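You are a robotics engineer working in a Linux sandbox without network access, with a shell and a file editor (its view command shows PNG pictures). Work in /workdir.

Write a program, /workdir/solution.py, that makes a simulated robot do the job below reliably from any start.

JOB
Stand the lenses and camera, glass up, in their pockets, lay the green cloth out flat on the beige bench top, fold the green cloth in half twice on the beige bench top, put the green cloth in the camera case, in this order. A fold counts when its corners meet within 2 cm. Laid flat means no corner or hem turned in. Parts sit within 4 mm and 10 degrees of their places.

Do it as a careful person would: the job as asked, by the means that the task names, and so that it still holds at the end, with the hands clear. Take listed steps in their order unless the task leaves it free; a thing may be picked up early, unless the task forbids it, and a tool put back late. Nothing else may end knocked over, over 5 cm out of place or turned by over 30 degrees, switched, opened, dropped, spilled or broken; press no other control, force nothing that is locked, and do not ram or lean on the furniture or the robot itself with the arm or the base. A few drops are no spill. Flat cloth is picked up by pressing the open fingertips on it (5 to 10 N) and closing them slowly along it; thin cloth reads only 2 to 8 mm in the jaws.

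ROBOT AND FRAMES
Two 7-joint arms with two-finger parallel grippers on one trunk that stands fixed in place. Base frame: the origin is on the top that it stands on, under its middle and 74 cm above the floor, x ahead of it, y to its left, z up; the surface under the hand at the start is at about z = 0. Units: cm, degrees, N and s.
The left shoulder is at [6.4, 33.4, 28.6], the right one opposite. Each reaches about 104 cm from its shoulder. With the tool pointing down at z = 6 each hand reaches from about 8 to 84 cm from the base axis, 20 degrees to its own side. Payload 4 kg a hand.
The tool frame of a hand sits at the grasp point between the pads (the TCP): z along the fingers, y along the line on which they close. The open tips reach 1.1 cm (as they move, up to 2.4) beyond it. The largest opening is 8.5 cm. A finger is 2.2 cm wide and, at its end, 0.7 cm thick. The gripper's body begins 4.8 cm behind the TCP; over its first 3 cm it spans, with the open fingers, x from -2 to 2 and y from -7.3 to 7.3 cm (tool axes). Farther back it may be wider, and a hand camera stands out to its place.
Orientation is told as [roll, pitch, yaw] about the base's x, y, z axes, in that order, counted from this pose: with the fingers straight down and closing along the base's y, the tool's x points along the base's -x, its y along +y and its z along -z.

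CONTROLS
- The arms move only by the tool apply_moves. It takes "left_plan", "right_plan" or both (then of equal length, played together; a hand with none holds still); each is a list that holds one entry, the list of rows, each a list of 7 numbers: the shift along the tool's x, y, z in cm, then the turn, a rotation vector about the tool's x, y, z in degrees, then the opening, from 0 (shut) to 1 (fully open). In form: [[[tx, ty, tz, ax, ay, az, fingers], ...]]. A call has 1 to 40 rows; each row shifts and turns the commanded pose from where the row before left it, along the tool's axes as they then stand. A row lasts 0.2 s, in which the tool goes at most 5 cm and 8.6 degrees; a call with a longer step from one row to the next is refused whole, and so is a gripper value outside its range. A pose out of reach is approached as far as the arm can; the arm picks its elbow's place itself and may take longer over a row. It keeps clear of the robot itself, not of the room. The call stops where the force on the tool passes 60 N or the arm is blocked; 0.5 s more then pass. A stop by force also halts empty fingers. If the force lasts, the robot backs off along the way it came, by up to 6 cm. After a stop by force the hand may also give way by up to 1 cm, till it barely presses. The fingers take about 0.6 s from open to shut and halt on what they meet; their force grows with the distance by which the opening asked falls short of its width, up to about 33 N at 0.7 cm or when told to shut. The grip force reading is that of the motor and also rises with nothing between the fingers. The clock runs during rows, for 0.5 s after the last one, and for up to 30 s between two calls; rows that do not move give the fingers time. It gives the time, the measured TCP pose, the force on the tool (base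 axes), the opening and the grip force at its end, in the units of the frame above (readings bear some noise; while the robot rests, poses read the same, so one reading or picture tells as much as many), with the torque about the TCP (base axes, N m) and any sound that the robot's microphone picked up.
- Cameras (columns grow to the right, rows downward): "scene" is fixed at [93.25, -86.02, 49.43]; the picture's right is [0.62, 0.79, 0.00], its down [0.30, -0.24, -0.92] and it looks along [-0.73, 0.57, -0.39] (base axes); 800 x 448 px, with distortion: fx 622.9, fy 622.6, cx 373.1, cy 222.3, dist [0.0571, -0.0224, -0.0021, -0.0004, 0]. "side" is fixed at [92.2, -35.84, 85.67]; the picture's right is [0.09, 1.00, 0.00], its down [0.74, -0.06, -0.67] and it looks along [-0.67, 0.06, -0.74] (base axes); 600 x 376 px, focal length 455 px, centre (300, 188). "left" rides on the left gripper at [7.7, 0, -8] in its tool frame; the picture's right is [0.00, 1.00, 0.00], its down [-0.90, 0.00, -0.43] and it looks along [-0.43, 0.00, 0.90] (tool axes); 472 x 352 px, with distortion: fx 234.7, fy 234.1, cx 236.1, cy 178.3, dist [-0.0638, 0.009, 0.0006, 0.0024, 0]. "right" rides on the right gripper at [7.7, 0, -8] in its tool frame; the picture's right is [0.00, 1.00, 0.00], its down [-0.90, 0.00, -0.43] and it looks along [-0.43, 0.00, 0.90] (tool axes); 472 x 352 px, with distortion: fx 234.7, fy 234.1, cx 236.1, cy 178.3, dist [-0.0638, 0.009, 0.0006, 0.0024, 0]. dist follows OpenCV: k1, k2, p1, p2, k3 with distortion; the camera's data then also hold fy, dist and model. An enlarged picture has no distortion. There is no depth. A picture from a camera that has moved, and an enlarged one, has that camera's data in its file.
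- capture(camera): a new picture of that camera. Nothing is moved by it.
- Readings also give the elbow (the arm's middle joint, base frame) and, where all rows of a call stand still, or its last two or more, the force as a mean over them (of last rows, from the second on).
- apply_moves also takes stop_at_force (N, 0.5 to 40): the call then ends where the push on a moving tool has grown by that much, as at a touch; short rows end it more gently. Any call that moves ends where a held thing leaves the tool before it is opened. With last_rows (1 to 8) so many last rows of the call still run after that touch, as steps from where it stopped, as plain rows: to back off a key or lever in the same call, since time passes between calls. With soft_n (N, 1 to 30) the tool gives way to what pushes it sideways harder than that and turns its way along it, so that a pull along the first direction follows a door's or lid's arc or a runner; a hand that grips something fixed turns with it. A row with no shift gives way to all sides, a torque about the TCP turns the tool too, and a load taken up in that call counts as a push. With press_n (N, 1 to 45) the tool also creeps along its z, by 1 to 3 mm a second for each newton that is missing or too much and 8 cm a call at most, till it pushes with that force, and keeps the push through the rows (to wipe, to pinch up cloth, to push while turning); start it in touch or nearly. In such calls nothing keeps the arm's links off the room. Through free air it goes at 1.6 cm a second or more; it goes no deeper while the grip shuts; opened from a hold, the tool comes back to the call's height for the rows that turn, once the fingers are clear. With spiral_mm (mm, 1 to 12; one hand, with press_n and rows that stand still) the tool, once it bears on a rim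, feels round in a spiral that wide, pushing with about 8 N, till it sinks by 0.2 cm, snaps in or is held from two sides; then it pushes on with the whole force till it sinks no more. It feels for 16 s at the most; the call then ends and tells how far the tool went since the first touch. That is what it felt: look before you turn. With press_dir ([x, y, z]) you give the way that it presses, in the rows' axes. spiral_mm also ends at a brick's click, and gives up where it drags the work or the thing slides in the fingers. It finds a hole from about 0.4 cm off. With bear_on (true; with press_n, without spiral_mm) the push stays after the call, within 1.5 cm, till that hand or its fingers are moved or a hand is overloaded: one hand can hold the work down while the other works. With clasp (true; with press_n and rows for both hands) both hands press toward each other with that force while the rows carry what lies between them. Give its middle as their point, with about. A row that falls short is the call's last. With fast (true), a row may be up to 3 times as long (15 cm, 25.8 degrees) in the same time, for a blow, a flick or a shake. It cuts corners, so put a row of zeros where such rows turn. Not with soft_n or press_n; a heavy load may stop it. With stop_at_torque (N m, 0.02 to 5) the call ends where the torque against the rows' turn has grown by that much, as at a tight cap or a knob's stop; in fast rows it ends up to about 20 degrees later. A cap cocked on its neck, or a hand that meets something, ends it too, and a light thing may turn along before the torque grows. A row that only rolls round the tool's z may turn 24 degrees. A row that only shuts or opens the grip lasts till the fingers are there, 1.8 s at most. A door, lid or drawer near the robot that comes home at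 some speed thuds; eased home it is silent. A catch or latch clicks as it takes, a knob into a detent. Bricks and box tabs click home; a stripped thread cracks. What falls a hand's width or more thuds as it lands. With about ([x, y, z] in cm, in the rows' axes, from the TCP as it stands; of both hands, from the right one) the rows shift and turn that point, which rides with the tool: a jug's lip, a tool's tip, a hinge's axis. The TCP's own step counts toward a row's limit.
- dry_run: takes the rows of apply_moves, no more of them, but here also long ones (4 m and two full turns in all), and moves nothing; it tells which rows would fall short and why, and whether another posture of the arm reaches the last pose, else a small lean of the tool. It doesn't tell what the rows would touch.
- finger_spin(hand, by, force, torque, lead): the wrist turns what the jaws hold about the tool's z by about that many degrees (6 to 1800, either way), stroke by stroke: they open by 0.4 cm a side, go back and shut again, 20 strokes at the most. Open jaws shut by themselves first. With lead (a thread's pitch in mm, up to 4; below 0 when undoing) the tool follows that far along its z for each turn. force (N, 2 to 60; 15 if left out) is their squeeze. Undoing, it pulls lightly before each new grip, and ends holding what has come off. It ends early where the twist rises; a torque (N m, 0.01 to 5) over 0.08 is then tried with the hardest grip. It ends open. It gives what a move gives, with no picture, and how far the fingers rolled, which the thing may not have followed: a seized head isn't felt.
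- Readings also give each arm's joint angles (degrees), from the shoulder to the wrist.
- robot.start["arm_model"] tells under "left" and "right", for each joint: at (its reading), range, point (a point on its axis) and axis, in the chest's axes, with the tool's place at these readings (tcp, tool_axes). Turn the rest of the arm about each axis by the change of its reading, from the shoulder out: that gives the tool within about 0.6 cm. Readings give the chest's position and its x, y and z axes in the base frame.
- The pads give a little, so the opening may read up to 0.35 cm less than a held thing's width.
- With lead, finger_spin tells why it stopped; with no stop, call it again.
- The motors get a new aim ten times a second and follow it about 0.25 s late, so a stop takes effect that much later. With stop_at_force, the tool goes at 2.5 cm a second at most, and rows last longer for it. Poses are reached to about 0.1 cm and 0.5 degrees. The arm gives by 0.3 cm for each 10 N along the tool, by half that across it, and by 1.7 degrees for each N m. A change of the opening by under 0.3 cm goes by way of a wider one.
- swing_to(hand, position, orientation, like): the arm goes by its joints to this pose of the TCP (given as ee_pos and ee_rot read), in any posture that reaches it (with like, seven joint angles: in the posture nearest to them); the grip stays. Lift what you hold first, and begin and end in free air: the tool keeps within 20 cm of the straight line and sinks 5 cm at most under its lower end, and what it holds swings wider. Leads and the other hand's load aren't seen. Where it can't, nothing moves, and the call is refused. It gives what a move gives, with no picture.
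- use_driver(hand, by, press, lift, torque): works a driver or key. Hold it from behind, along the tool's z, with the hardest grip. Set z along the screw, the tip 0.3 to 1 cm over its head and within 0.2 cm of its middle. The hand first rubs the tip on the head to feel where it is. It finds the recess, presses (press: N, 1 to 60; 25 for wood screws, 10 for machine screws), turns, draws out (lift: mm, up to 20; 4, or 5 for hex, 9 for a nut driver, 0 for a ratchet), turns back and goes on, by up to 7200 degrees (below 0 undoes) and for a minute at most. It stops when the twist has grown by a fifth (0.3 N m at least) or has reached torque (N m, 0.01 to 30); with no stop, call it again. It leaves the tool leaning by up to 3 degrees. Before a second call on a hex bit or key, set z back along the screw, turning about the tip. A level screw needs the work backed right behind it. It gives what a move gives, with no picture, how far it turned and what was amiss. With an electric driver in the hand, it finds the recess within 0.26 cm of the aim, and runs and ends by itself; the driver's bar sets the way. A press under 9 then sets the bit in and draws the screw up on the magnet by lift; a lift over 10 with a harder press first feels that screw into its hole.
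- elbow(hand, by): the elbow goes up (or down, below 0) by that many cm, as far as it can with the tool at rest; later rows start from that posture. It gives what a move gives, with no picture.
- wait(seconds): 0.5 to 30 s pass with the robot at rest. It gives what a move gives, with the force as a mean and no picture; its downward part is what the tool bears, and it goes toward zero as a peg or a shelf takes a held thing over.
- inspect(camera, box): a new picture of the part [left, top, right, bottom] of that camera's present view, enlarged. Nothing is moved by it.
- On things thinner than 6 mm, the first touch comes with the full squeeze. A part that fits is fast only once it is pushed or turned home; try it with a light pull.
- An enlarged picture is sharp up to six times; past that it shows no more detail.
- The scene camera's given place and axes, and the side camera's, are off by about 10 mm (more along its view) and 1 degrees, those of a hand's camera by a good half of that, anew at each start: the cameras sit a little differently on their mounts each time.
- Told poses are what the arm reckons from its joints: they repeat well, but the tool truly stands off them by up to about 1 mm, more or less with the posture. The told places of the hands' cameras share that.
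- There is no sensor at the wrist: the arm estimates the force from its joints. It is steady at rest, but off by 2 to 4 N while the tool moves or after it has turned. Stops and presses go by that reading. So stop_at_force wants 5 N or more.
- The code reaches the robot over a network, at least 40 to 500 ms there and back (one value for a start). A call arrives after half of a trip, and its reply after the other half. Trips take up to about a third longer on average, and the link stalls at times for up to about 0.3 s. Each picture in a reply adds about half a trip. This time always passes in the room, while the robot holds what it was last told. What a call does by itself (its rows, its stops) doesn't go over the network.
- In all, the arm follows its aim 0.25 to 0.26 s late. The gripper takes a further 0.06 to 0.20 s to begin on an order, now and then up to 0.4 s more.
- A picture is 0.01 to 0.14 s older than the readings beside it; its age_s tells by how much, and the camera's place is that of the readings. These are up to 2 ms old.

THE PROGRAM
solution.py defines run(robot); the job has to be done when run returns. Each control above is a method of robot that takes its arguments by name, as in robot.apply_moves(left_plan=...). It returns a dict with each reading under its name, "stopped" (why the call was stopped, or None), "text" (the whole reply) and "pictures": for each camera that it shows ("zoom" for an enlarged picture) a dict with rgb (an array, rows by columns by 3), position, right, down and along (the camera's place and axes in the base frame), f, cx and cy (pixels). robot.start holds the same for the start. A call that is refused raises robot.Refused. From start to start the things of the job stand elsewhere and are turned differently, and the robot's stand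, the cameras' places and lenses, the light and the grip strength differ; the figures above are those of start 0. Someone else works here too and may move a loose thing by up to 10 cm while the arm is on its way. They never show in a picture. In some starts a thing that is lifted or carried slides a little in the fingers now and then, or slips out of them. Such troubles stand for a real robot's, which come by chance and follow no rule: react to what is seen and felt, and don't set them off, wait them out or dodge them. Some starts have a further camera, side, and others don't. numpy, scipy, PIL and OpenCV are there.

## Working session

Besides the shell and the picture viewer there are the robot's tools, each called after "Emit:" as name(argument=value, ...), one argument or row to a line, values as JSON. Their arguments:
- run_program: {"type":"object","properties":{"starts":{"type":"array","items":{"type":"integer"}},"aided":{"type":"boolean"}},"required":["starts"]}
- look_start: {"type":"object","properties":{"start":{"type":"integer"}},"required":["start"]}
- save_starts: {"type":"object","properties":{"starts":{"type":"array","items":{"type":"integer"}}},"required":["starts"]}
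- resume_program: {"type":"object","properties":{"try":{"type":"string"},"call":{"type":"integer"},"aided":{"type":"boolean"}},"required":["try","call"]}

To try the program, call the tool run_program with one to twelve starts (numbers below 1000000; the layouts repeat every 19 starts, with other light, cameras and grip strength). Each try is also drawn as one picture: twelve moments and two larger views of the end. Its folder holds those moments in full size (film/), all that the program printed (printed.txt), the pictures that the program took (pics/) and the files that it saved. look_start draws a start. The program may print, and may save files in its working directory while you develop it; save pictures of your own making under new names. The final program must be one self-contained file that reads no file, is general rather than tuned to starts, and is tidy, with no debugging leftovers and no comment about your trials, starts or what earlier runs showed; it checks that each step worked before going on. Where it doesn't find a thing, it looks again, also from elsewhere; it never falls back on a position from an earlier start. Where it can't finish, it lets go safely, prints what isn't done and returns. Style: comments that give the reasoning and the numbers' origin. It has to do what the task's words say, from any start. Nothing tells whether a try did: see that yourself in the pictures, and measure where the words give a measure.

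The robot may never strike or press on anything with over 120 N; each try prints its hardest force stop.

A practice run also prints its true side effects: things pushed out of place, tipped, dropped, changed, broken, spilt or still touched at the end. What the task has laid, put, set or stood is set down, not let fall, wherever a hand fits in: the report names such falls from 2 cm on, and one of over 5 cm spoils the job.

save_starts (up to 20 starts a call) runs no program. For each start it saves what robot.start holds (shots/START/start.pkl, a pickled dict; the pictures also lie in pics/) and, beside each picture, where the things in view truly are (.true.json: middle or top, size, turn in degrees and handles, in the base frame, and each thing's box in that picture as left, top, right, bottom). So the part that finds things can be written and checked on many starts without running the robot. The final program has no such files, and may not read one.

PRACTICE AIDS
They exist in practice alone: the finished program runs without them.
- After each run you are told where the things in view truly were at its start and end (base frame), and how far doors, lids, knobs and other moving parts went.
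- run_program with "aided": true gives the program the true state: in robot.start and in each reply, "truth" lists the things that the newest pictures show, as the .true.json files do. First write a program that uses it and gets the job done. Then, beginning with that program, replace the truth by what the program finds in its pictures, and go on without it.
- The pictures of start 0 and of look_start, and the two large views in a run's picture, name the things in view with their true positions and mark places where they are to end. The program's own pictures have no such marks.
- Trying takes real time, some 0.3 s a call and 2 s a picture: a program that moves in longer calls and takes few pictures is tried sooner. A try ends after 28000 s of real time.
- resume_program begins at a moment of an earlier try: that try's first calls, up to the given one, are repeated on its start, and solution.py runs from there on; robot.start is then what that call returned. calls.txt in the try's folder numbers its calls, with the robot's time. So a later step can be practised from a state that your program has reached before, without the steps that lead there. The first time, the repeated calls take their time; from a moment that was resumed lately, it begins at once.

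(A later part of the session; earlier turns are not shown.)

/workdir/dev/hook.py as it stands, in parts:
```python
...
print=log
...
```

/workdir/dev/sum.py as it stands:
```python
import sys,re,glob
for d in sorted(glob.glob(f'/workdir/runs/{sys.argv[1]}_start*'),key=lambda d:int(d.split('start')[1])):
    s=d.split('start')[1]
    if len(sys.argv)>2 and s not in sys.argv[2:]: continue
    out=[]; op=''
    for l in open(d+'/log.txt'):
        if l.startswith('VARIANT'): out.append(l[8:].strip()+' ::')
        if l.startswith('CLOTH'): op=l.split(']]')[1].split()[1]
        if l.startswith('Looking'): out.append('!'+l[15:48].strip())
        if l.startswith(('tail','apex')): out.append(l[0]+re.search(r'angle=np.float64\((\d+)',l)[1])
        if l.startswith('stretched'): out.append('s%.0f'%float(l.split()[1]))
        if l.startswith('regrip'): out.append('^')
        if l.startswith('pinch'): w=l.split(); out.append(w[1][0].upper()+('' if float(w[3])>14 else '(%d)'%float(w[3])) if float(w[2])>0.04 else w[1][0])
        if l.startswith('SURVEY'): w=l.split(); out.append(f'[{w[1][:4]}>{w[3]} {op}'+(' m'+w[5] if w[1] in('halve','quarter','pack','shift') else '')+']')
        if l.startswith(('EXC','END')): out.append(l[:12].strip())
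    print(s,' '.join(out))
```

```bash
cd /workdir/dev; python3 sum.py 018; python3 u14.py 018 quarter
```

```text
62 
63 [heap>0 0.22] R t83 t85 l l l l !the fingers get no hold of the cl [shak>0 0.19] R t106 t95 t98 L s39 a108 R s31 [shak>1 0.98] L R [halv>2 0.51 m0.6] ^ L R [quar>3 0.27 m3.2] 2.0 :: L R ^ R R R [pack>0 0.27 m6.0] ^ ^ R t103 L s30 a100 r R s29 [shak>0 0.82] ^ R t92 L s39 a109 r R s31 [shak>1 0.98] L R [halv>2 0.51 m0.5] L R [quar>3 0.26 m3.7] 2.5 :: L R [pack>0 0.27 m6.0] ^ R t107 t106 ^ L s39 a112 R s31 [shak>0 0.84]
64 [heap>0 0.26] ^ R t95 t93 L s39 a108 ^ R s30 [shak>0 0.91] ^ l R ^ L [lay_>0 0.9] ^ L R [lay_>1 0.98] L R [halv>2 0.5 m1.2] ^ ^ L R [quar>3 0.25 m2.1] 2.0 :: ^ L R ^ R R ^ R [pack>0 0.27 m11.2] R t85 t88 L s39 a111 R s31 !stopped in row 20 (left hand): th [shak>0 0.59] ^ r r r r !the fingers get no hold of the cl !the cloth isn't to be seen. !the cloth isn't to be seen. !the cloth isn't to be seen. !the cloth isn't to be seen. !the cloth isn't to be seen. !the cloth isn't to be seen. !the cloth isn't to be seen. !the cloth isn't to be seen. !the cloth isn't to be seen. !the cloth isn't to be seen. !the cloth isn't to be seen. !the cloth isn't to be seen. !the cloth isn't to be seen. !the cloth isn't to be seen. !the cloth isn't to be seen. !the cloth isn't to be seen. !the cloth isn't to be seen. !the cloth isn't to be seen. !the cloth isn't to be seen. !the cloth isn't to be seen. !the cloth isn't to be seen. !the cloth isn't to be seen.
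65 !stopped in row 12 (left hand): th !stopped in row 8 (right hand): th !the left hand fell short of its a !stopped in row 5 (left hand): the !the right hand fell short of its [heap>0 0.24] ^ R t80 t79 l l ^ l ^ l !the fingers get no hold of the cl [shak>0 0.18] ^ R t128 t99 t97 l ^ l l l !the fingers get no hold of the cl [shak>0 0.19] R t94 t87 t86 l ^ l ^ l l !the fingers get no hold of the cl [shak>0 0.18] ^ R t105 L s39 a101 R s31 [shak>0 0.88] ^ R t125 L s39 a96 r r R s29 [shak>0 0.92] ^ ^ L R [lay_>1 0.99] ^ L R [halv>2 0.51 m1.9] ^ ^ L R [quar>3 0.25 m1.8] 2.0 :: ^ L R [pack>0 0.26 m3.4] R !stopped in row 24 (right hand): t !the left hand fell short of its a !the left hand fell short of its a !the left hand fell short of its a !the left hand fell short of its a !the left hand fell short of its a !the left hand fell short of its a !the left hand fell short of its a !the left hand fell short of its a !the left hand fell short of its a !the left hand fell short of its a !the left hand fell short of its a !the left hand fell short of its a !the left hand fell short of its a !the left hand fell short of its a !the left hand fell short of its a !the left hand fell short of its a
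66 [heap>0 0.28] R t95 t94 l ^ l ^ L s39 a110 R s31 [shak>0 0.94] L R [lay_>1 1.0] L R [halv>2 0.51 m0.6] ^ L R [quar>3 0.26 m1.7] 2.0 :: L R ^ R ^ R ^ R [pack>0 0.26 m11.0] ^ R t94 l L !stopped in row 24 (left hand): th [shak>0 0.2] R t102 t103 ^ L s39 a107 !the lowest point wasn't the next [shak>0 0.22] ^ R t113 t113 ^ L s39 a162 !the lowest point wasn't the next [shak>0 0.3] R t71 t69 ^ L s39 a108 R s31 [shak>0 0.92] l R L [lay_>0 0.88] ^ ^ L R [lay_>1 0.98] ^ L R [halv>2 0.51 m1.0] ^ ^ L R [quar>0 0.27 m3.1]
67 [heap>0 0.24] R t49 t61 ^ ^ L s39 a106 ^ R s31 [shak>0 0.89] L r R [lay_>1 0.97] L R [halv>2 0.51 m1.6] ^ ^ L R ^ L [quar>3 0.26 m2.2] 2.5 :: ^ ^ ^ L R [pack>4 0.27 m2.4] R t102 L s39 a107 R s31 [shak>0 0.92] ^ ^ l R l L [lay_>1 0.99] L R [halv>2 0.51 m1.2] ^ L R [quar>3 0.26 m3.9] 2.0 :: ^ L R [pack>0 0.26 m4.2] ^ ^ R !the cloth has slipped out. [shak>0 0.41] R t104 L !stopped in row 16 (left hand): th [shak>0 0.16] ^ ^ R t91 L s39 a116 R s31 [shak>0 0.94]
68 !the black lens isn't where it was [heap>0 0.24] R t56 t59 L s39 a97 R s31 [shak>1 0.98] L R [halv>2 0.51 m0.5] ^ L R [quar>3 0.26 m2.8] 2.5 :: ^ L R ^ R ^ R ^ R [pack>0 0.27 m10.9] R t105 ^ L s34 a106 !the lowest point wasn't the next [shak>0 0.26] R t107 t106 ^ l ^ l ^ l ^ L !stopped in row 19 (left hand): th [shak>0 0.3] R t110 t106 L s39 a76 !the lowest point wasn't the next [shak>0 0.27] ^ R t120 t114 ^ L s39 a102 R s31 [shak>0 0.93] ^ ^ L R [lay_>1 0.98] L R [halv>2 0.51 m1.5] ^ L R [quar>3 0.25 m2.0] 2.0 :: ^ L R R ^ R [pack>0 0.25 m2.2]
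69 [heap>0 0.22] R t59 L s39 a108 R s31 [shak>0 0.94] L R [lay_>1 0.99] L R [halv>2 0.51 m1.4] ^ ^ ^ L R [quar>3 0.26 m2.0] 2.0 :: ^ ^ L R ^ L R ^ ^ L R ^ ^ L R [pack>0 0.29 m7.6] ^ R t112 L !stopped in row 11 (left hand): th [shak>0 0.23] R t118 L !stopped in row 18 (left hand): th [shak>0 0.19] ^ R t60 t49 t51 ^ L s39 a100 R s31 [shak>0 0.5] r R !the cloth has slipped out. !the cloth isn't to be seen. !the cloth isn't to be seen. !the cloth isn't to be seen. !the cloth isn't to be seen. !the cloth isn't to be seen. !the cloth isn't to be seen. !the cloth isn't to be seen. !the cloth isn't to be seen. !the cloth isn't to be seen. !the cloth isn't to be seen. !the cloth isn't to be seen. !the cloth isn't to be seen. !the cloth isn't to be seen. !the cloth isn't to be seen. !the cloth isn't to be seen. !the cloth isn't to be seen. !the cloth isn't to be seen. !the cloth isn't to be seen. !the cloth isn't to be seen. [shak>0 0.39] !the cloth can't be got at. [shak>0 0.39] !the cloth can't be got at.
70 [heap>0 0.2] ^ R t75 ^ L s39 a114 ^ R s31 [shak>0 0.98] ^ L R !the cloth has slipped out. [lay_>0 0.98] ^ ^ L R [lay_>1 0.98] L R [halv>2 0.51 m0.9] ^ ^ L R [quar>3 0.26 m3.4] 2.0 :: ^ L R [pack>4 0.27 m2.4] R t121 L s39 a99 ^ r ^ r R s31 [shak>0 0.92] ^ ^ L R [lay_>1 0.97] ^ L R [halv>2 0.51 m1.8] ^ ^ L R L [quar>3 0.25 m1.9] 2.5 :: ^ L R ^ R ^ R ^ R [pack>0 0.28 m7.8] ^ r R t116 L s33 a112 R s31 [shak>0 0.89] ^ L R [lay_>0 0.96]
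71 !stopped in row 7 (right hand): th !stopped in row 6 (left hand): the !the left hand fell short of its a !stopped in row 8 (left hand): the !the right hand fell short of its [heap>0 0.24] ^ R t94 t92 L s39 a108 ^ R s31 [shak>0 0.84] l R l l l !the fingers get no hold of the cl [lay_>0 0.82] ^ ^ L R [lay_>1 0.98] L R [halv>2 0.51 m1.9] ^ ^ L R [quar>3 0.26 m2.4] 2.5 :: ^ ^ L R R ^ R ^ R [pack>0 0.28 m15.2] ^ R t85 L !the cloth has slipped out. [shak>0 0.24] R t107 ^ L s39 a99 !the lowest point wasn't the next [shak>0 0.39] R t107 L s39 a123 R s31 [shak>0 0.97] ^ ^ L R [lay_>1 0.99] L R [halv>2 0.5 m2.2] L R [quar>3 0.26 m2.0] 2.0 :: ^ ^ L R ^ R R R [pack>4 0.26 m1.6]
72 [heap>0 0.24] R t97 t96 l l l ^ l !the fingers get no hold of the cl [shak>0 0.19] r R t96 t101 L s39 a137 !the lowest point wasn't the next [shak>0 0.44] r ^ R t102 L s39 a111 R s26 [shak>0 0.77] R t110 L s27 a129 !the lowest point wasn't the next [shak>0 0.26] R t92 ^ L s39 a129 !the lowest point wasn't the next [shak>0 0.42] R t79 L s39 a97 !the lowest point wasn't the next [shak>0 0.47] R t100 l l L s39 a108 R s31 [shak>1 0.98] L R [halv>2 0.51 m1.1] L R [quar>3 0.27 m3.4] 2.5 :: ^ ^ L R ^ ^ R ^ ^ R ^ R [pack>0 0.28 m11.0]
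73 [heap>0 0.23] ^ R t93 l L s39 a126 !the lowest point wasn't the next [shak>0 0.49] ^ R t101 L s39 a101 r R s31 [shak>1 0.98] L R [halv>2 0.51 m0.6] ^ ^ L R [quar>3 0.26 m2.2] 2.0 :: ^ ^ L R ^ R ^ ^ R ^ R [pack>0 0.29 m16.0] R t100 L s31 a111 r r R s30 [shak>0 0.92] ^ L R [lay_>1 0.97] ^ L R [halv>2 0.5 m1.8] ^ ^ L R [quar>3 0.26 m3.1] 2.5 :: ^ ^ L R R ^ R ^ R [pack>4 0.28 m3.5] R t97 L s39 a103 r R s31 [shak>0 0.98]
63 halve top-bottom L [ 0.4 -0.1] R [ 0.3  0.4] {'r': '0.28', 'l': '0.4'}
      pinch len [ 14.4  14.8  14.5  14.8] along [ 1.8  1.9  2.7  2.9]
      hang  len [ 14.8  16.2  14.6  14.8] along [ 1.7  1.1  2.2  2.6]
      hang  len [ 14.8  16.2  14.3  14.8] along [ 1.8  1.3  2.5  3.0]
      laid  len [ 17.7  18.8  16.3  16.7] along [-1.8 -2.5 -0.7 -0.3] -> 3.2
63 halve top-bottom L [ 0.1 -0.2] R [-0.2 -0.1] {'r': '0.28', 'l': '0.28'}
      pinch len [ 14.6  14.8  16.0  15.8] along [ 1.8  1.8  0.1 -0.0]
      hang  len [ 14.8  15.1  17.3  14.8] along [ 2.3  1.4 -3.5 -2.1]
      hang  len [ 14.8  15.1  17.5  14.6] along [ 2.2  1.4 -1.8 -0.4]
      laid  len [ 16.2  16.4  18.3  15.3] along [ 0.9  0.6 -2.0  0.3] -> 3.7
64 halve top-bottom L [ 1.1 -0.2] R [ 0.8  0.1] {'r': '0.31', 'l': '0.28'}
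      pinch len [ 14.3  15.8  13.8  14.3] along [ 1.7  1.9  2.3  2.6]
      hang  len [ 13.4  14.9  14.8  15.1] along [ 2.3  3.3  2.2  2.7]
      hang  len [ 13.5  14.9  14.8  15.0] along [ 2.3  3.4  2.3  2.7]
      laid  len [ 17.3  18.4  16.5  16.8] along [-0.9 -0.4 -0.3 -0.0] -> 2.1
65 halve top-bottom L [ 1.7 -0.8] R [-0.6 -0.0] {'r': '0.29', 'l': '0.43'}
      pinch len [ 12.7  14.4  14.8  14.0] along [ 2.0  2.8  2.4  2.5]
      hang  len [ 13.0  14.9  14.7  14.0] along [ 1.8  2.8  2.4  2.7]
      hang  len [ 13.1  15.1  14.8  14.1] along [ 1.7  2.7  2.2  2.6]
      laid  len [ 16.4  17.7  17.2  16.4] along [-1.5 -0.3 -0.3 -0.3] -> 1.8
66 halve top-bottom L [ 0.0 -0.1] R [-0.4  0.4] {'r': '0.27', 'l': '0.27'}
      pinch len [ 14.5  14.5  14.8  14.1] along [ 2.8  2.8  2.2  2.7]
      hang  len [ 14.5  14.9  15.1  13.8] along [ 3.2  2.8  2.4  3.3]
      hang  len [ 14.5  15.0  15.2  13.8] along [ 3.2  2.9  2.5  3.3]
      laid  len [ 17.7  17.9  17.9  16.5] along [-0.4 -0.4 -1.2 -0.2] -> 1.7
66 halve top-bottom L [ 0.5 -0.4] R [ 0.2  0.2] {'r': '0.27', 'l': '0.27'}
      pinch len [ 14.6  15.4  14.4  14.7] along [ 1.7  1.9  2.3  2.6]
      hang  len [ 14.9  16.5  14.4  14.6] along [ 1.6  1.3  2.2  2.8]
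      hang  len [ 14.9  16.5  14.5  14.6] along [ 1.6  1.3  2.3  2.8]
      laid  len [ 17.9  19.3  16.5  16.6] along [-0.9 -1.3  0.1  0.3] -> 3.1
67 halve top-bottom L [ 0.7 -0.7] R [-1.3  0.4] {'r': '0.27', 'l': '0.27'}
      pinch len [ 13.6  14.2  14.9  13.5] along [ 2.5  3.2  2.3  2.6]
      hang  len [ 14.0  15.2  16.3  14.0] along [ 2.4  1.8  0.8  1.9]
      hang  len [ 14.0  15.2  16.2  13.9] along [ 2.3  1.8  0.9  2.2]
      laid  len [ 16.9  17.9  18.2  16.6] along [-0.7 -0.3 -1.7 -0.8] -> 2.2
67 halve top-bottom L [-0.7 -0.3] R [-1.1  0.6] {'r': '0.27', 'l': '0.27'}
      pinch len [ 14.7  13.9  13.9  12.8] along [ 2.2  2.5  3.3  3.6]
      hang  len [ 14.8  14.7  16.5  14.2] along [ 2.3  1.7 -2.2  1.3]
      hang  len [ 14.8  14.6  17.3  14.0] along [ 2.3  1.6 -0.4  2.6]
      laid  len [ 17.5  17.4  18.9  15.8] along [-0.6 -0.8 -2.4 -0.1] -> 3.9
68 halve top-bottom L [ 0.2  0.3] R [ 0.2  0.1] {'r': '0.25', 'l': '0.29'}
      pinch len [ 14.4  14.5  14.3  14.5] along [ 3.0  2.8  2.7  2.7]
      hang  len [ 14.4  16.4  14.7  14.8] along [ 2.7  1.4  2.2  2.8]
      hang  len [ 14.1  16.4  14.4  14.8] along [ 3.1  1.4  2.7  2.9]
      laid  len [ 18.0  19.0  16.6  16.7] along [-0.3 -1.3  0.0  0.2] -> 2.8
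68 halve top-bottom L [-1.1 -0.1] R [-1.1  0.1] {'r': '0.29', 'l': '0.25'}
      pinch len [ 14.3  13.9  15.2  14.1] along [ 2.1  2.3  2.1  2.2]
      hang  len [ 14.7  14.4  16.5  14.4] along [ 2.4  2.1  1.2  2.2]
      hang  len [ 14.6  14.3  16.4  14.3] along [ 2.5  2.3  1.4  2.4]
      laid  len [ 17.4  17.4  18.4  16.6] along [-0.8 -0.8 -1.6 -0.8] -> 2.0
69 halve top-bottom L [-0.4  0.1] R [-1.4  0.0] {'r': '0.28', 'l': '0.28'}
      pinch len [ 14.9  14.9  15.4  13.9] along [ 2.4  2.3  1.8  1.8]
      hang  len [ 15.0  15.2  16.4  14.0] along [ 2.4  1.6  0.3  1.5]
      hang  len [ 15.0  15.0  16.2  13.9] along [ 2.6  1.6  0.8  1.9]
      laid  len [ 17.8  17.8  18.0  16.3] along [-0.5 -0.6 -2.1 -1.1] -> 2.0
70 halve top-bottom L [ 0.5 -0.3] R [ 0.7  0.3] {'r': '0.29', 'l': '0.29'}
      pinch len [ 14.1  15.1  14.0  14.7] along [ 2.1  2.2  2.3  2.6]
      hang  len [ 14.4  16.3  14.3  15.0] along [ 1.6  1.2  1.9  2.6]
      hang  len [ 14.5  16.4  14.4  15.0] along [ 1.6  1.2  2.0  2.7]
      laid  len [ 17.4  19.1  16.1  16.8] along [-1.1 -1.8 -0.2  0.2] -> 3.4
70 halve top-bottom L [ 1.3 -1.0] R [-0.3 -0.0] {'r': '0.35', 'l': '0.35'}
      pinch len [ 13.4  14.7  14.4  14.0] along [ 0.6  1.7  1.6  1.5]
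      hang  len [ 13.4  15.0  14.9  14.2] along [ 0.9  1.9  0.8  1.0]
      hang  len [ 13.7  15.1  15.0  14.3] along [ 0.8  1.8  0.8  1.4]
      laid  len [ 16.4  17.4  16.5  15.8] along [-1.7 -0.4 -0.7 -0.5] -> 1.9
71 halve top-bottom L [ 0.4 -0.3] R [-1.5 -0.0] {'r': '0.25', 'l': '0.28'}
      pinch len [ 13.9  14.7  15.6  13.7] along [ 2.1  2.2  1.8  2.1]
      hang  len [ 14.5  15.1  16.6  14.1] along [ 2.7  2.1  1.0  1.6]
      hang  len [ 14.4  15.1  16.6  14.1] along [ 2.7  2.1  0.9  1.8]
      laid  len [ 17.1  17.7  18.6  16.8] along [-0.4 -0.5 -1.8 -1.0] -> 2.4
71 halve top-bottom L [-0.6 -0.3] R [-1.8 -0.2] {'r': '0.28', 'l': '0.28'}
      pinch len [ 14.6  14.2  15.7  13.6] along [ 2.0  2.2  2.0  1.8]
      hang  len [ 14.8  14.9  16.7  14.3] along [ 2.4  1.8  1.0  1.3]
      hang  len [ 14.8  14.9  16.7  14.3] along [ 2.5  1.9  1.0  1.2]
      laid  len [ 17.4  17.3  18.6  16.7] along [-0.4 -0.4 -1.5 -0.8] -> 2.0
72 halve top-bottom L [ 0.1 -0.2] R [ 0.0  0.0] {'r': '0.28', 'l': '0.28'}
      pinch len [ 14.6  15.0  14.4  14.3] along [ 2.0  1.9  2.1  2.3]
      hang  len [ 15.1  16.4  14.4  14.4] along [ 1.6  0.7  1.5  2.3]
      hang  len [ 15.0  16.3  14.3  14.3] along [ 1.6  0.7  1.9  2.5]
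      laid  len [ 17.9  18.9  15.9  16.3] along [-1.1 -1.8 -0.4  0.2] -> 3.4
73 halve top-bottom L [-0.1 -0.2] R [-0.2  0.4] {'r': '0.28', 'l': '0.28'}
      pinch len [ 14.7  14.6  14.4  13.5] along [ 2.3  2.5  2.1  2.6]
      hang  len [ 14.6  14.8  15.9  14.6] along [ 2.6  2.8  0.8  2.3]
      hang  len [ 14.6  14.7  15.9  14.7] along [ 2.7  2.8  0.8  2.4]
      laid  len [ 17.7  17.7  18.4  17.0] along [-0.4 -0.3 -2.2 -0.5] -> 2.2
73 halve top-bottom L [ 0.1 -1.1] R [-0.6  1.6] {'r': '0.28', 'l': '0.25'}
      pinch len [ 14.4  14.6  15.1  14.1] along [ 1.4  2.5  1.3  2.8]
      hang  len [ 15.0  15.3  15.0  14.1] along [ 0.6  1.2  1.0  2.9]
      hang  len [ 15.0  15.4  15.0  14.2] along [ 0.4  1.1  1.2  2.9]
      laid  len [ 17.6  17.8  17.2  16.0] along [-2.0 -1.1 -1.6  0.2] -> 3.1
```

```bash
cd /workdir/dev; python3 u14.py 018 pack
```

```text
63 laid  len [ 17.7  18.8  16.3  16.7] along [-1.8 -2.5 -0.7 -0.3] -> 3.2 {'r': '0.24', 'l': '0.28'}
      pinch len [ 14.0  15.3  13.1  13.4] along [ 1.8  1.5  3.4  3.8]
      hang  len [ 14.6  16.9  14.6  14.9] along [ 1.6 -0.2  3.1  4.5]
      hang  len [ 14.5  17.0  14.7  14.8] along [ 1.5 -0.5  3.3  4.9]
      laid  len [ 17.2  19.0  16.2  16.6] along [-1.1 -2.7  2.1  2.7] -> 6.0
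63 laid  len [ 16.2  16.4  18.3  15.3] along [ 0.9  0.6 -2.0  0.3] -> 3.7 {'r': '0.32', 'l': '0.28'}
      pinch len [ 13.2  14.0  15.8  13.3] along [ 3.4  2.4 -0.5  1.9]
      hang  len [ 13.4  14.7  17.5  15.2] along [ 3.2  1.6 -1.3  0.6]
      hang  len [ 13.4  14.8  17.4  15.1] along [ 3.2  1.7 -1.4  0.5]
      laid  len [ 15.8  17.4  19.6  17.1] along [ 0.6 -0.9 -4.2 -2.1] -> 6.0
64 laid  len [ 17.3  18.4  16.5  16.8] along [-0.9 -0.4 -0.3 -0.0] -> 2.1 {'r': '0.19', 'l': '0.28'}
      pinch len [ 13.0  15.1  13.8  14.0] along [ 3.9  4.3  4.0  4.3]
      hang  len [ 14.3  19.5  18.6  16.8] along [ 0.1 -3.0 -1.7  1.9]
      hang  len [ 14.3  20.8  19.9  16.9] along [ 0.0 -7.0 -5.2  1.8]
      laid  len [ 15.7  21.2  21.1  17.7] along [ 0.6 -8.9 -7.7 -0.1] -> 11.2
65 laid  len [ 16.4  17.7  17.2  16.4] along [-1.5 -0.3 -0.3 -0.3] -> 1.8 {'r': '0.36', 'l': '0.32'}
      pinch len [ 14.4  15.9  15.6  14.8] along [ 0.4  1.6  1.9  2.1]
      hang  len [ 14.7  16.4  16.6  16.5] along [-1.3  0.8  1.9  2.8]
      hang  len [ 14.8  16.4  16.6  16.5] along [-1.1  1.0  1.9  3.0]
      laid  len [ 16.4  18.0  17.5  17.5] along [-3.5 -2.1 -1.1 -0.3] -> 3.4
66 laid  len [ 17.7  17.9  17.9  16.5] along [-0.4 -0.4 -1.2 -0.2] -> 1.7 {'r': '0.2', 'l': '0.27'}
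      pinch len [ 14.1  14.9  15.0  13.6] along [ 4.4  4.2  3.6  4.3]
      hang  len [ 16.4  19.6  19.3  16.5] along [ 2.0 -2.3 -2.5  1.9]
      hang  len [ 16.2  20.4  20.1  16.6] along [ 1.8 -5.4 -5.4  1.8]
      laid  len [ 17.6  21.3  20.3  17.5] along [ -0.1  -9.0 -10.7  -0.2] -> 11.0
67 laid  len [ 16.9  17.9  18.2  16.6] along [-0.7 -0.3 -1.7 -0.8] -> 2.2 {'r': '0.27', 'l': '0.27'}
      pinch len [ 13.5  14.8  15.3  13.6] along [ 3.2  3.6  2.8  3.5]
      hang  len [ 14.0  16.4  16.7  15.0] along [ 3.8  2.6  2.1  3.1]
      hang  len [ 13.9  16.4  16.7  15.0] along [ 3.8  2.7  2.1  3.1]
      laid  len [ 16.6  18.4  18.5  16.9] along [-0.3 -0.8 -1.2 -0.4] -> 2.4
67 laid  len [ 17.5  17.4  18.9  15.8] along [-0.6 -0.8 -2.4 -0.1] -> 3.9 {'r': '0.27', 'l': '0.27'}
      pinch len [ 14.7  14.7  16.3  13.3] along [ 2.2  2.1  0.4  2.6]
      hang  len [ 14.9  14.7  17.3  15.1] along [ 1.7  1.0 -1.9  1.8]
      hang  len [ 14.8  14.7  17.3  15.2] along [ 1.6  0.9 -2.0  1.8]
      laid  len [ 17.8  17.5  19.8  17.7] along [-1.0 -1.4 -4.1 -0.5] -> 4.2
68 laid  len [ 18.0  19.0  16.6  16.7] along [-0.3 -1.3  0.0  0.2] -> 2.8 {'r': '0.21', 'l': '0.29'}
      pinch len [ 15.3  17.0  14.5  14.7] along [ 1.9  1.1  2.6  2.9]
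      hang  len [ 16.7  19.5  19.0  16.9] along [ 0.4 -5.5 -2.1  1.9]
      hang  len [ 16.8  20.7  19.9  17.0] along [ 0.4 -7.0 -5.8  1.7]
      laid  len [ 18.0  21.6  20.4  17.7] along [-0.8 -9.7 -6.6  0.1] -> 10.9
68 laid  len [ 17.4  17.4  18.4  16.6] along [-0.8 -0.8 -1.6 -0.8] -> 2.0 {'r': '0.29', 'l': '0.29'}
      pinch len [ 14.3  14.5  15.5  13.8] along [ 2.5  2.3  1.4  2.1]
      hang  len [ 14.7  15.4  16.5  14.7] along [ 2.0  0.7  0.6  1.9]
      hang  len [ 14.8  15.4  16.7  14.7] along [ 2.0  0.5  0.4  1.9]
      laid  len [ 18.0  18.4  19.6  18.0] along [-0.7 -2.4 -2.0 -1.0] -> 2.2
69 laid  len [ 17.8  17.8  18.0  16.3] along [-0.5 -0.6 -2.1 -1.1] -> 2.0 {'r': '0.2', 'l': '0.2'}
      pinch len [ 14.2  16.6  16.9  15.3] along [ 4.3  1.9  0.7  1.6]
      hang  len [ 14.3  18.5  18.5  16.2] along [ 4.8  0.5 -0.0  1.3]
      hang  len [ 14.3  18.5  18.5  16.0] along [ 5.0  0.4 -0.0  1.5]
      laid  len [ 16.0  20.7  20.5  17.8] along [ 1.2 -4.5 -4.9 -2.3] -> 7.6
70 laid  len [ 17.4  19.1  16.1  16.8] along [-1.1 -1.8 -0.2  0.2] -> 3.4 {'r': '0.24', 'l': '0.29'}
      pinch len [ 15.3  17.3  14.5  15.1] along [ 2.1  1.4  2.7  3.1]
      hang  len [ 14.8  17.0  15.6  16.8] along [ 2.3  2.3  1.8  2.2]
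      hang  len [ 14.7  16.9  15.6  16.8] along [ 2.3  2.4  1.8  2.0]
      laid  len [ 17.4  18.8  16.7  17.6] along [-1.0 -1.2 -0.1 -0.2] -> 2.4
70 laid  len [ 16.4  17.4  16.5  15.8] along [-1.7 -0.4 -0.7 -0.5] -> 1.9 {'r': '0.19', 'l': '0.24'}
      pinch len [ 12.6  13.8  13.8  13.1] along [ 2.2  3.7  3.4  3.6]
      hang  len [ 13.3  17.0  19.5  16.0] along [ 1.3 -1.1 -3.8  1.4]
      hang  len [ 13.4  18.0  20.1  16.1] along [ 1.4 -3.5 -4.6  1.4]
      laid  len [ 15.1  19.7  20.3  17.2] along [-0.3 -4.5 -5.9  0.7] -> 7.8
71 laid  len [ 17.1  17.7  18.6  16.8] along [-0.4 -0.5 -1.8 -1.0] -> 2.4 {'r': '0.19', 'l': '0.25'}
      pinch len [ 12.2  14.7  15.7  13.9] along [ 5.1  3.7  2.5  3.1]
      hang  len [ 13.9  19.5  19.5  16.5] along [ 3.7 -4.4 -3.3  1.3]
      hang  len [ 14.0  20.2  20.7  16.5] along [ 3.6 -7.9 -8.3  1.2]
      laid  len [ 15.2  20.9  21.0  17.5] along [  1.4 -12.1 -12.7  -0.8] -> 15.2
71 laid  len [ 17.4  17.3  18.6  16.7] along [-0.4 -0.4 -1.5 -0.8] -> 2.0 {'r': '0.25', 'l': '0.28'}
      pinch len [ 14.0  14.4  15.7  14.0] along [ 4.2  3.9  3.0  3.5]
      hang  len [ 15.0  15.9  17.3  16.3] along [ 3.4  1.6  2.0  1.4]
      hang  len [ 15.2  16.1  17.3  16.3] along [ 3.4  1.6  2.1  1.4]
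      laid  len [ 16.8  17.7  18.1  17.5] along [ 0.8 -0.1 -0.0 -0.2] -> 1.6
72 laid  len [ 17.9  18.9  15.9  16.3] along [-1.1 -1.8 -0.4  0.2] -> 3.4 {'r': '0.21', 'l': '0.28'}
      pinch len [ 14.9  16.8  13.7  14.1] along [ 1.4  0.8  2.7  3.3]
      hang  len [ 16.4  19.2  16.5  16.5] along [ 0.1 -2.1  1.4  1.7]
      hang  len [ 16.4  20.6  19.4  16.6] along [-0.0 -7.1 -4.1  1.6]
      laid  len [ 17.6  20.9  20.2  17.2] along [-1.2 -9.7 -6.3  0.4] -> 11.0
73 laid  len [ 17.7  17.7  18.4  17.0] along [-0.4 -0.3 -2.2 -0.5] -> 2.2 {'r': '0.19', 'l': '0.28'}
      pinch len [ 12.8  14.1  15.3  13.6] along [ 4.9  4.2  2.4  3.8]
      hang  len [ 14.7  19.5  19.5  17.9] along [ 2.9 -3.4 -4.0 -0.1]
      hang  len [ 14.7  20.5  20.4  17.9] along [ 2.4 -8.4 -7.2 -0.4]
      laid  len [ 15.8  20.3  20.3  18.8] along [  1.7 -13.6  -6.5  -1.7] -> 16.0
73 laid  len [ 17.6  17.8  17.2  16.0] along [-2.0 -1.1 -1.6  0.2] -> 3.1 {'r': '0.19', 'l': '0.25'}
      pinch len [ 13.5  14.1  14.2  12.5] along [ 1.5  2.3  2.0  4.0]
      hang  len [ 15.0  15.5  17.6  16.1] along [ 0.1  0.9 -0.2  1.7]
      hang  len [ 15.0  15.5  17.7  16.0] along [ 0.1  0.7 -0.2  1.9]
      laid  len [ 17.3  17.6  19.3  17.4] along [-2.9 -2.0 -2.9  0.1] -> 3.5
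```

```bash
cd /workdir; cat dev/mont.py; ls runs/018_start68/z*; grep -n "HELD\|zoom" runs/018_start68/log.txt | head -12; python3 -c "
import cv2
im=cv2.imread('runs/018_start68/z01_quarter.png');print(im.shape)"; cd dev; python3 mont.py 2 800 ../runs/018_start68/z01_quarter.png ../runs/018_start72/z01_quarter.png ../runs/018_start66/z01_quarter.png ../runs/018_start70/z01_quarter.png; python3 u8.py 016 | head -40
```

```text
import sys,cv2,numpy as np,glob,os
def mont(files,out,cols=3,w=472,h=352):
    ims=[]
    for f in files:
        im=cv2.imread(f) if isinstance(f,str) else f
        s=min(w/im.shape[1],h/im.shape[0]); im=cv2.resize(im,None,fx=s,fy=s,interpolation=cv2.INTER_AREA)[:h,:w]
        c=np.zeros((h,w,3),np.uint8); c[:im.shape[0],:im.shape[1]]=im
        if isinstance(f,str): cv2.putText(c,os.path.basename(f)[:-4],(3,14),0,0.45,(0,255,255),1)
        ims.append(c)
    while len(ims)%cols: ims.append(np.zeros_like(ims[0]))
    cv2.imwrite(out,np.vstack([np.hstack(ims[i:i+cols]) for i in range(0,len(ims),cols)]))
if __name__=='__main__':
    w=int(sys.argv[2]); mont(sys.argv[3:],'/workdir/dev/m.png',int(sys.argv[1]),w,int(w*352/472))
runs/018_start68/z01_quarter.png
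runs/018_start68/z02_quarter.png
runs/018_start68/z03_pack.png
runs/018_start68/z04_pack.png
runs/018_start68/z05_quarter.png
runs/018_start68/z06_quarter.png
runs/018_start68/z07_pack.png
runs/018_start68/z08_pack.png
252:HELD hang [[37.82, -28.09, 19.89], [37.08, -58.39, 19.81]]
255:HELD hang [[62.44, -30.11, 19.79], [62.44, -60.37, 19.79]]
281:HELD pinch [[32.01, -35.85, 0.94], [39.19, -45.3, 1.27]]
283:   zoom 1 quarter
285:HELD hang [[31.98, -35.81, 18.31], [39.15, -45.28, 18.35]]
287:   zoom 2 quarter
289:HELD hang [[62.37, -25.9, 18.37], [62.46, -37.79, 18.3]]
322:HELD pinch [[38.88, -26.3, 0.88], [38.53, -37.98, 1.52]]
331:HELD pinch [[38.87, -26.17, 0.86], [39.13, -38.07, 1.58]]
340:HELD pinch [[38.87, -26.17, 0.86], [39.55, -38.05, 1.71]]
349:HELD pinch [[38.87, -26.15, 0.85], [40.16, -38.16, 1.59]]
351:   zoom 3 pack
(448, 800, 3)
38 flat off [ 0.7 -0.6  0.5  0.8  0.2 -0.1  0.1  0.0] z [ 0.1  0.6  0.1  0.1] sides [ 35.2  35.8  35.2  35.7] shear L,R [ 0.5  0.5]
38    halve top-bottom L [ 0.6  0.4] R [ 0.7  0.5] -> 2 0.9
38     quarter along [-4.6 -1.2  2.8  3.0] across [ 4.5  0.4 -2.1 -2.7] z [-0.5  0.1  0.1  0.2] -> 0 10.5
40 flat off [-0.2 -0.3  0.5  0.7  0.1  0.0  0.1  0.0] z [ 0.4  1.1  0.1  0.1] sides [ 35.4  35.8  35.4  34.7] shear L,R [ 0.0  0.0]
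40    halve top-bottom L [-0.1 -0.0] R [ 0.1  0.9] -> 2 0.9
40     quarter along [ 0.7 -1.2  0.1  0.5] across [-0.1  0.5 -0.2 -0.1] z [ 0.2  0.6  0.1  0.5] -> 3 2.0
41 flat off [ 0.7 -0.7  1.2  0.7  0.3  0.1  0.1  0.0] z [ 0.6  0.6  0.1  0.1] sides [ 35.4  36.1  35.4  35.4] shear L,R [ 0.2  0.3]
41    halve top-bottom L [ 0.6  0.3] R [ 0.6  0.5] -> 2 0.8
41     quarter along [-4.6 -5.5  4.5  5.7] across [ 2.7  2.1 -1.8 -3.0] z [ 1.1  0.0  0.1  0.1] -> 0 12.3
42 flat off [ 0.3 -0.2  0.5 -0.3  0.1  0.6 -0.1 -0.2] z [ 0.3  0.7  0.6  0.1] sides [ 34.2  35.5  35.5  35.5] shear L,R [-1.4 -0.1]
42    halve top-bottom L [-0.7 -0.2] R [-1.7  0.4] -> 2 1.8
42     quarter along [ 0.2 -1.2  0.5  0.5] across [ 0.5  1.2 -2.1  0.5] z [ 0.1  0.1  0.1  0.1] -> 3 3.7
42     pack along [-3.9 -4.0  3.5  4.5] across [ 1.4  1.4 -1.4 -1.5] z [ 4.9  4.8  1.4  1.4] -> 0 9.6
44 flat off [ 1.0 -0.5  0.2  0.4  0.1 -0.2  0.1 -0.2] z [ 0.1  0.1  0.1  0.1] sides [ 35.1  35.6  35.2  35.6] shear L,R [ 0.7  0.8]
44    halve top-bottom L [ 0.5  0.4] R [ 0.6  0.3] -> 2 0.7
44     quarter along [-0.1 -0.6 -0.1  0.7] across [ 0.5  0.1  0.2 -0.8] z [ 0.7  0.2  0.1  0.4] -> 3 1.6
44     pack along [-0.7  0.1  0.3  0.4] across [ 0.5  0.3  0.6 -1.3] z [ 2.1  1.5  1.4  1.7] -> 0 2.1
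45 flat off [ 1.3 -0.9  1.2  0.2  0.1  0.5  0.0 -0.3] z [ 0.9  1.2  0.2  0.8] sides [ 35.6  35.5  35.7  35.8] shear L,R [-0.6 -0.5]
45    halve top-bottom L [-0.4  0.0] R [-1.3  0.3] -> 2 1.4
45     quarter along [ 0.8 -1.2 -0.6  1.0] across [-1.0  1.7 -0.3 -0.5] z [ 0.1  0.3  0.1  1.4] -> 0 3.4
46 flat off [ 0.7  0.1  0.6  0.0  0.1  0.5  0.0  0.3] z [ 1.2  0.5  0.2  0.1] sides [ 34.8  35.3  35.6  35.6] shear L,R [-1.0 -0.2]
46    halve top-bottom L [-0.8 -0.2] R [-1.2  0.6] -> 2 1.3
46     quarter along [-7.2 -1.7  4.5  4.4] across [ 2.5  2.9 -3.5 -2.0] z [-0.3  0.2  0.1  0.1] -> 0 13.1
48 flat off [ 0.8  0.0  0.8  0.2 -0.2  0.7 -0.3 -0.5] z [ 1.2  1.0  1.2  1.0] sides [ 34.6  35.6  35.7  36.0] shear L,R [-1.1  0.0]
48    halve top-bottom L [-0.3 -0.1] R [-1.3  0.3] -> 2 1.8
48     quarter along [ 1.3 -1.7 -0.6  1.0] across [-1.0  1.6  0.0 -0.5] z [ 0.1  0.3  0.1  1.3] -> 0 4.0
49 flat off [ 1.3 -0.8  1.3  0.2  0.4  0.2 -0.4  0.0] z [ 1.7  1.5  0.2  0.4] sides [ 35.4  35.5  35.5  35.9] shear L,R [-0.7 -0.6]
49    halve top-bottom L [-0.8 -0.2] R [-1.0  0.3] -> 2 1.1
49     quarter along [-0.5  0.0  0.5  0.0] across [ 0.5  0.4 -1.2  0.2] z [ 0.2  0.1  0.1  0.7] -> 3 1.9
49     pack along [-4.6 -5.2  4.6  5.1] across [ 1.4  1.2 -1.2 -1.4] z [ 3.9  3.5  1.4  1.7] -> 0 10.8
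```

View /workdir/dev/m.png

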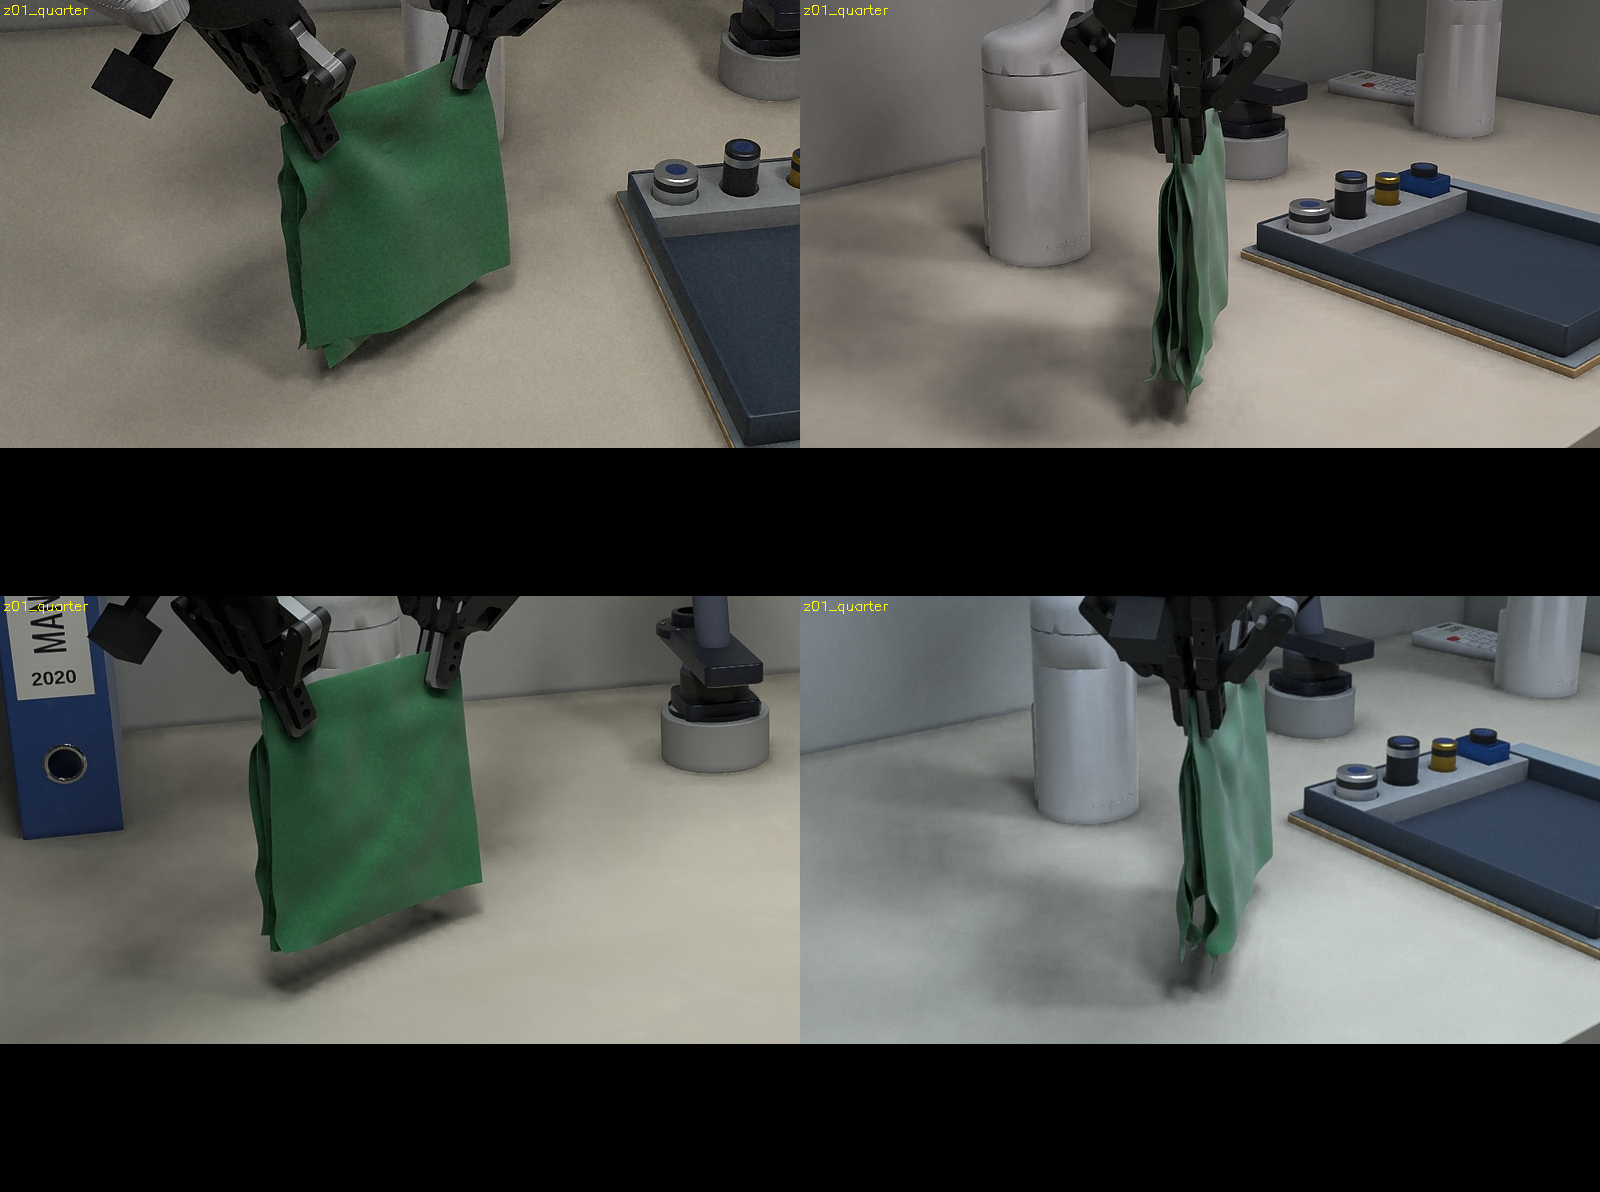

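```bash
cd /workdir; awk '/^tail/{c++} c>=2&&c<3' runs/018_start63/log.txt | cut -c1-230 | head -34; cat dev/u1.py
```

```text
tail Tip(place=array([ 51.98, -42.9 ,   0.  ]), inward=np.float64(180.77595782322015), angle=np.float64(85.87211303797733))
take {'left': Pinch(spot=array([ 49.73, -43.76,   0.  ]), way=np.float64(200.77595782322015), opening=3.8, at_edge=True, drop=0.13, route=())} 33.99246401513572 [(array([-34.27, -11.19,   0.  ]), 111.41289458230783)]
   #145 325s/423 apply l [ 51.38 -42.32   7.45] F[ 0. -1.  1.] w3.80 g0 el[30.  0. 41.] 
   view 53 left #146
shift_in [-0.1  0.1 -0. ] 0.78 157.3
   #147 327s/429 apply l [ 51.15 -42.26   3.25] F[ 0. -1.  2.] w3.80 g0 el[30.  0. 39.] 
   #148 328s/433 apply l [ 51.31 -42.32   2.48] F[-2.  3.  8.] w3.84 g0 el[30. -0. 39.] 
   #149 331s/440 apply l [ 49.7  -43.12   2.65] F[3. 0. 9.] w0.00 g32 el[29. -1. 39.] 
   #150 332s/443 apply l [ 49.39 -42.82   2.73] F[ 1. -0.  1.] w0.00 g32 el[29. -0. 40.] 
pinch left 0.0 32.2 [ 49.84 -44.16   0.78]
   #151 334s/447 apply l [ 50.8  -42.51   3.16] F[1. 0. 3.] w3.80 g0 el[31.  0. 38.] 
   #152 336s/452 apply l [ 50.89 -42.55   2.61] F[-0.  3. 10.] w3.84 g1 el[31.  0. 38.] 
   #153 338s/458 apply l [ 49.4  -43.33   2.63] F[ 3.  1. 11.] w0.00 g24 el[30. -0. 39.] 
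   #154 339s/460 apply l [ 48.96 -43.09   2.66] F[ 2. -1.  2.] w0.00 g25 el[30.  0. 39.] 
pinch left 0.0 25.2 [ 49.29 -44.48   0.73]
   #155 341s/464 apply l [ 50.32 -42.67   3.25] F[1. 1. 2.] w3.80 g0 el[30. -0. 40.] 
   #156 343s/468 apply l [ 50.4  -42.67   2.53] F[-0.  1.  8.] w3.80 g0 el[30. -0. 39.] 
   #157 345s/476 apply l [ 48.84 -43.43   2.64] F[3. 2. 8.] w0.00 g32 el[29. -1. 40.] 
   #158 346s/479 apply l [ 48.56 -43.21   2.79] F[ 1. -1.  1.] w0.00 g32 el[29. -1. 40.] 
pinch left 0.0 32.4 [ 49.   -44.56   0.85]
   #159 348s/483 apply l [ 49.82 -42.79   3.19] F[1. 0. 2.] w3.80 g0 el[30.  0. 39.] 
   #160 350s/488 apply l [ 49.92 -42.88   2.62] F[-0.  4.  9.] w3.80 g0 el[30.  0. 39.] 
   #161 352s/495 apply l [ 48.33 -43.59   2.63] F[3. 1. 9.] w0.00 g32 el[29. -0. 39.] 
   #162 353s/498 apply l [ 48.   -43.45   2.81] F[ 1. -0.  1.] w0.00 g32 el[29. -0. 40.] 
pinch left 0.0 31.9 [ 48.35 -44.83   0.87]
Looking again: the fingers get no hold of the cloth.
   #163 355s/504 apply l [ 47.98 -33.39   8.87] F[1. 0. 1.] w4.00 g0 el[31.  7. 51.] 
   #164 359s/520 apply r [ 32.3  -45.71   5.37] F[1. 1. 0.] w0.16 g40 el[ 26. -42.  64.] 
   #165 361s/526 apply r [ 32.28 -45.7    5.37] F[0. 1. 2.] w4.04 g0 el[ 26. -42.  65.] 
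   #166 363s/532 apply r [ 29.74 -45.72  14.42] F[ 2. -0.  0.] w4.04 g0 el[ 17. -38.  69.] 
   #167 367s/536 apply l [39.88  7.47 30.02] F[ 0.  0. -1.] w8.52 g0 el[15. 25. 69.] 
   #168 371s/539 apply r [ 44.28 -37.59  36.93] F[ 0.  0. -2.] w8.52 g0 el[ 12. -34.  70.] 
   view 54 right #169
   #170 374s/542 apply r [ 41.26 -46.66  36.7 ] F[-0.  1. -1.] w8.52 g0 el[ 12. -36.  70.] 
# montage of the views before a given log key, with true corners
from dv import *
import re
key=sys.argv[1]; half=float(sys.argv[2]); ims=[]
for s in map(int,sys.argv[4:]):
    V=views(f'{sys.argv[3]}_start{s}'); L=open(f'/workdir/runs/{sys.argv[3]}_start{s}/log.txt').read().split('\n')
    for l in L:
        m=re.match(r'\s+view (\d+)',l)
        if m: n=int(m[1])
        if l.startswith(key):
            v=V[n]; t=v.truth['green cloth']; c=t['centre']; sc=125/half; im=ortho(v,c,half,sc); im=np.clip(im*(200/np.percentile(im,90)),0,255).astype(np.uint8)
            for q in t['own_corners']: dots(im,[(q[1]-c[1]+half)*sc,(q[0]-c[0]+half)*sc],r=1.5)
            a=re.search(r'angle=np.float64\((\d+)',l)
            cv2.putText(im,f'{s} v{n} {a[1] if a else ""}',(3,12),0,0.45,(255,0,0),1); ims.append(im)
mont(ims,'/workdir/dev/m.png',6,250,250)
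```

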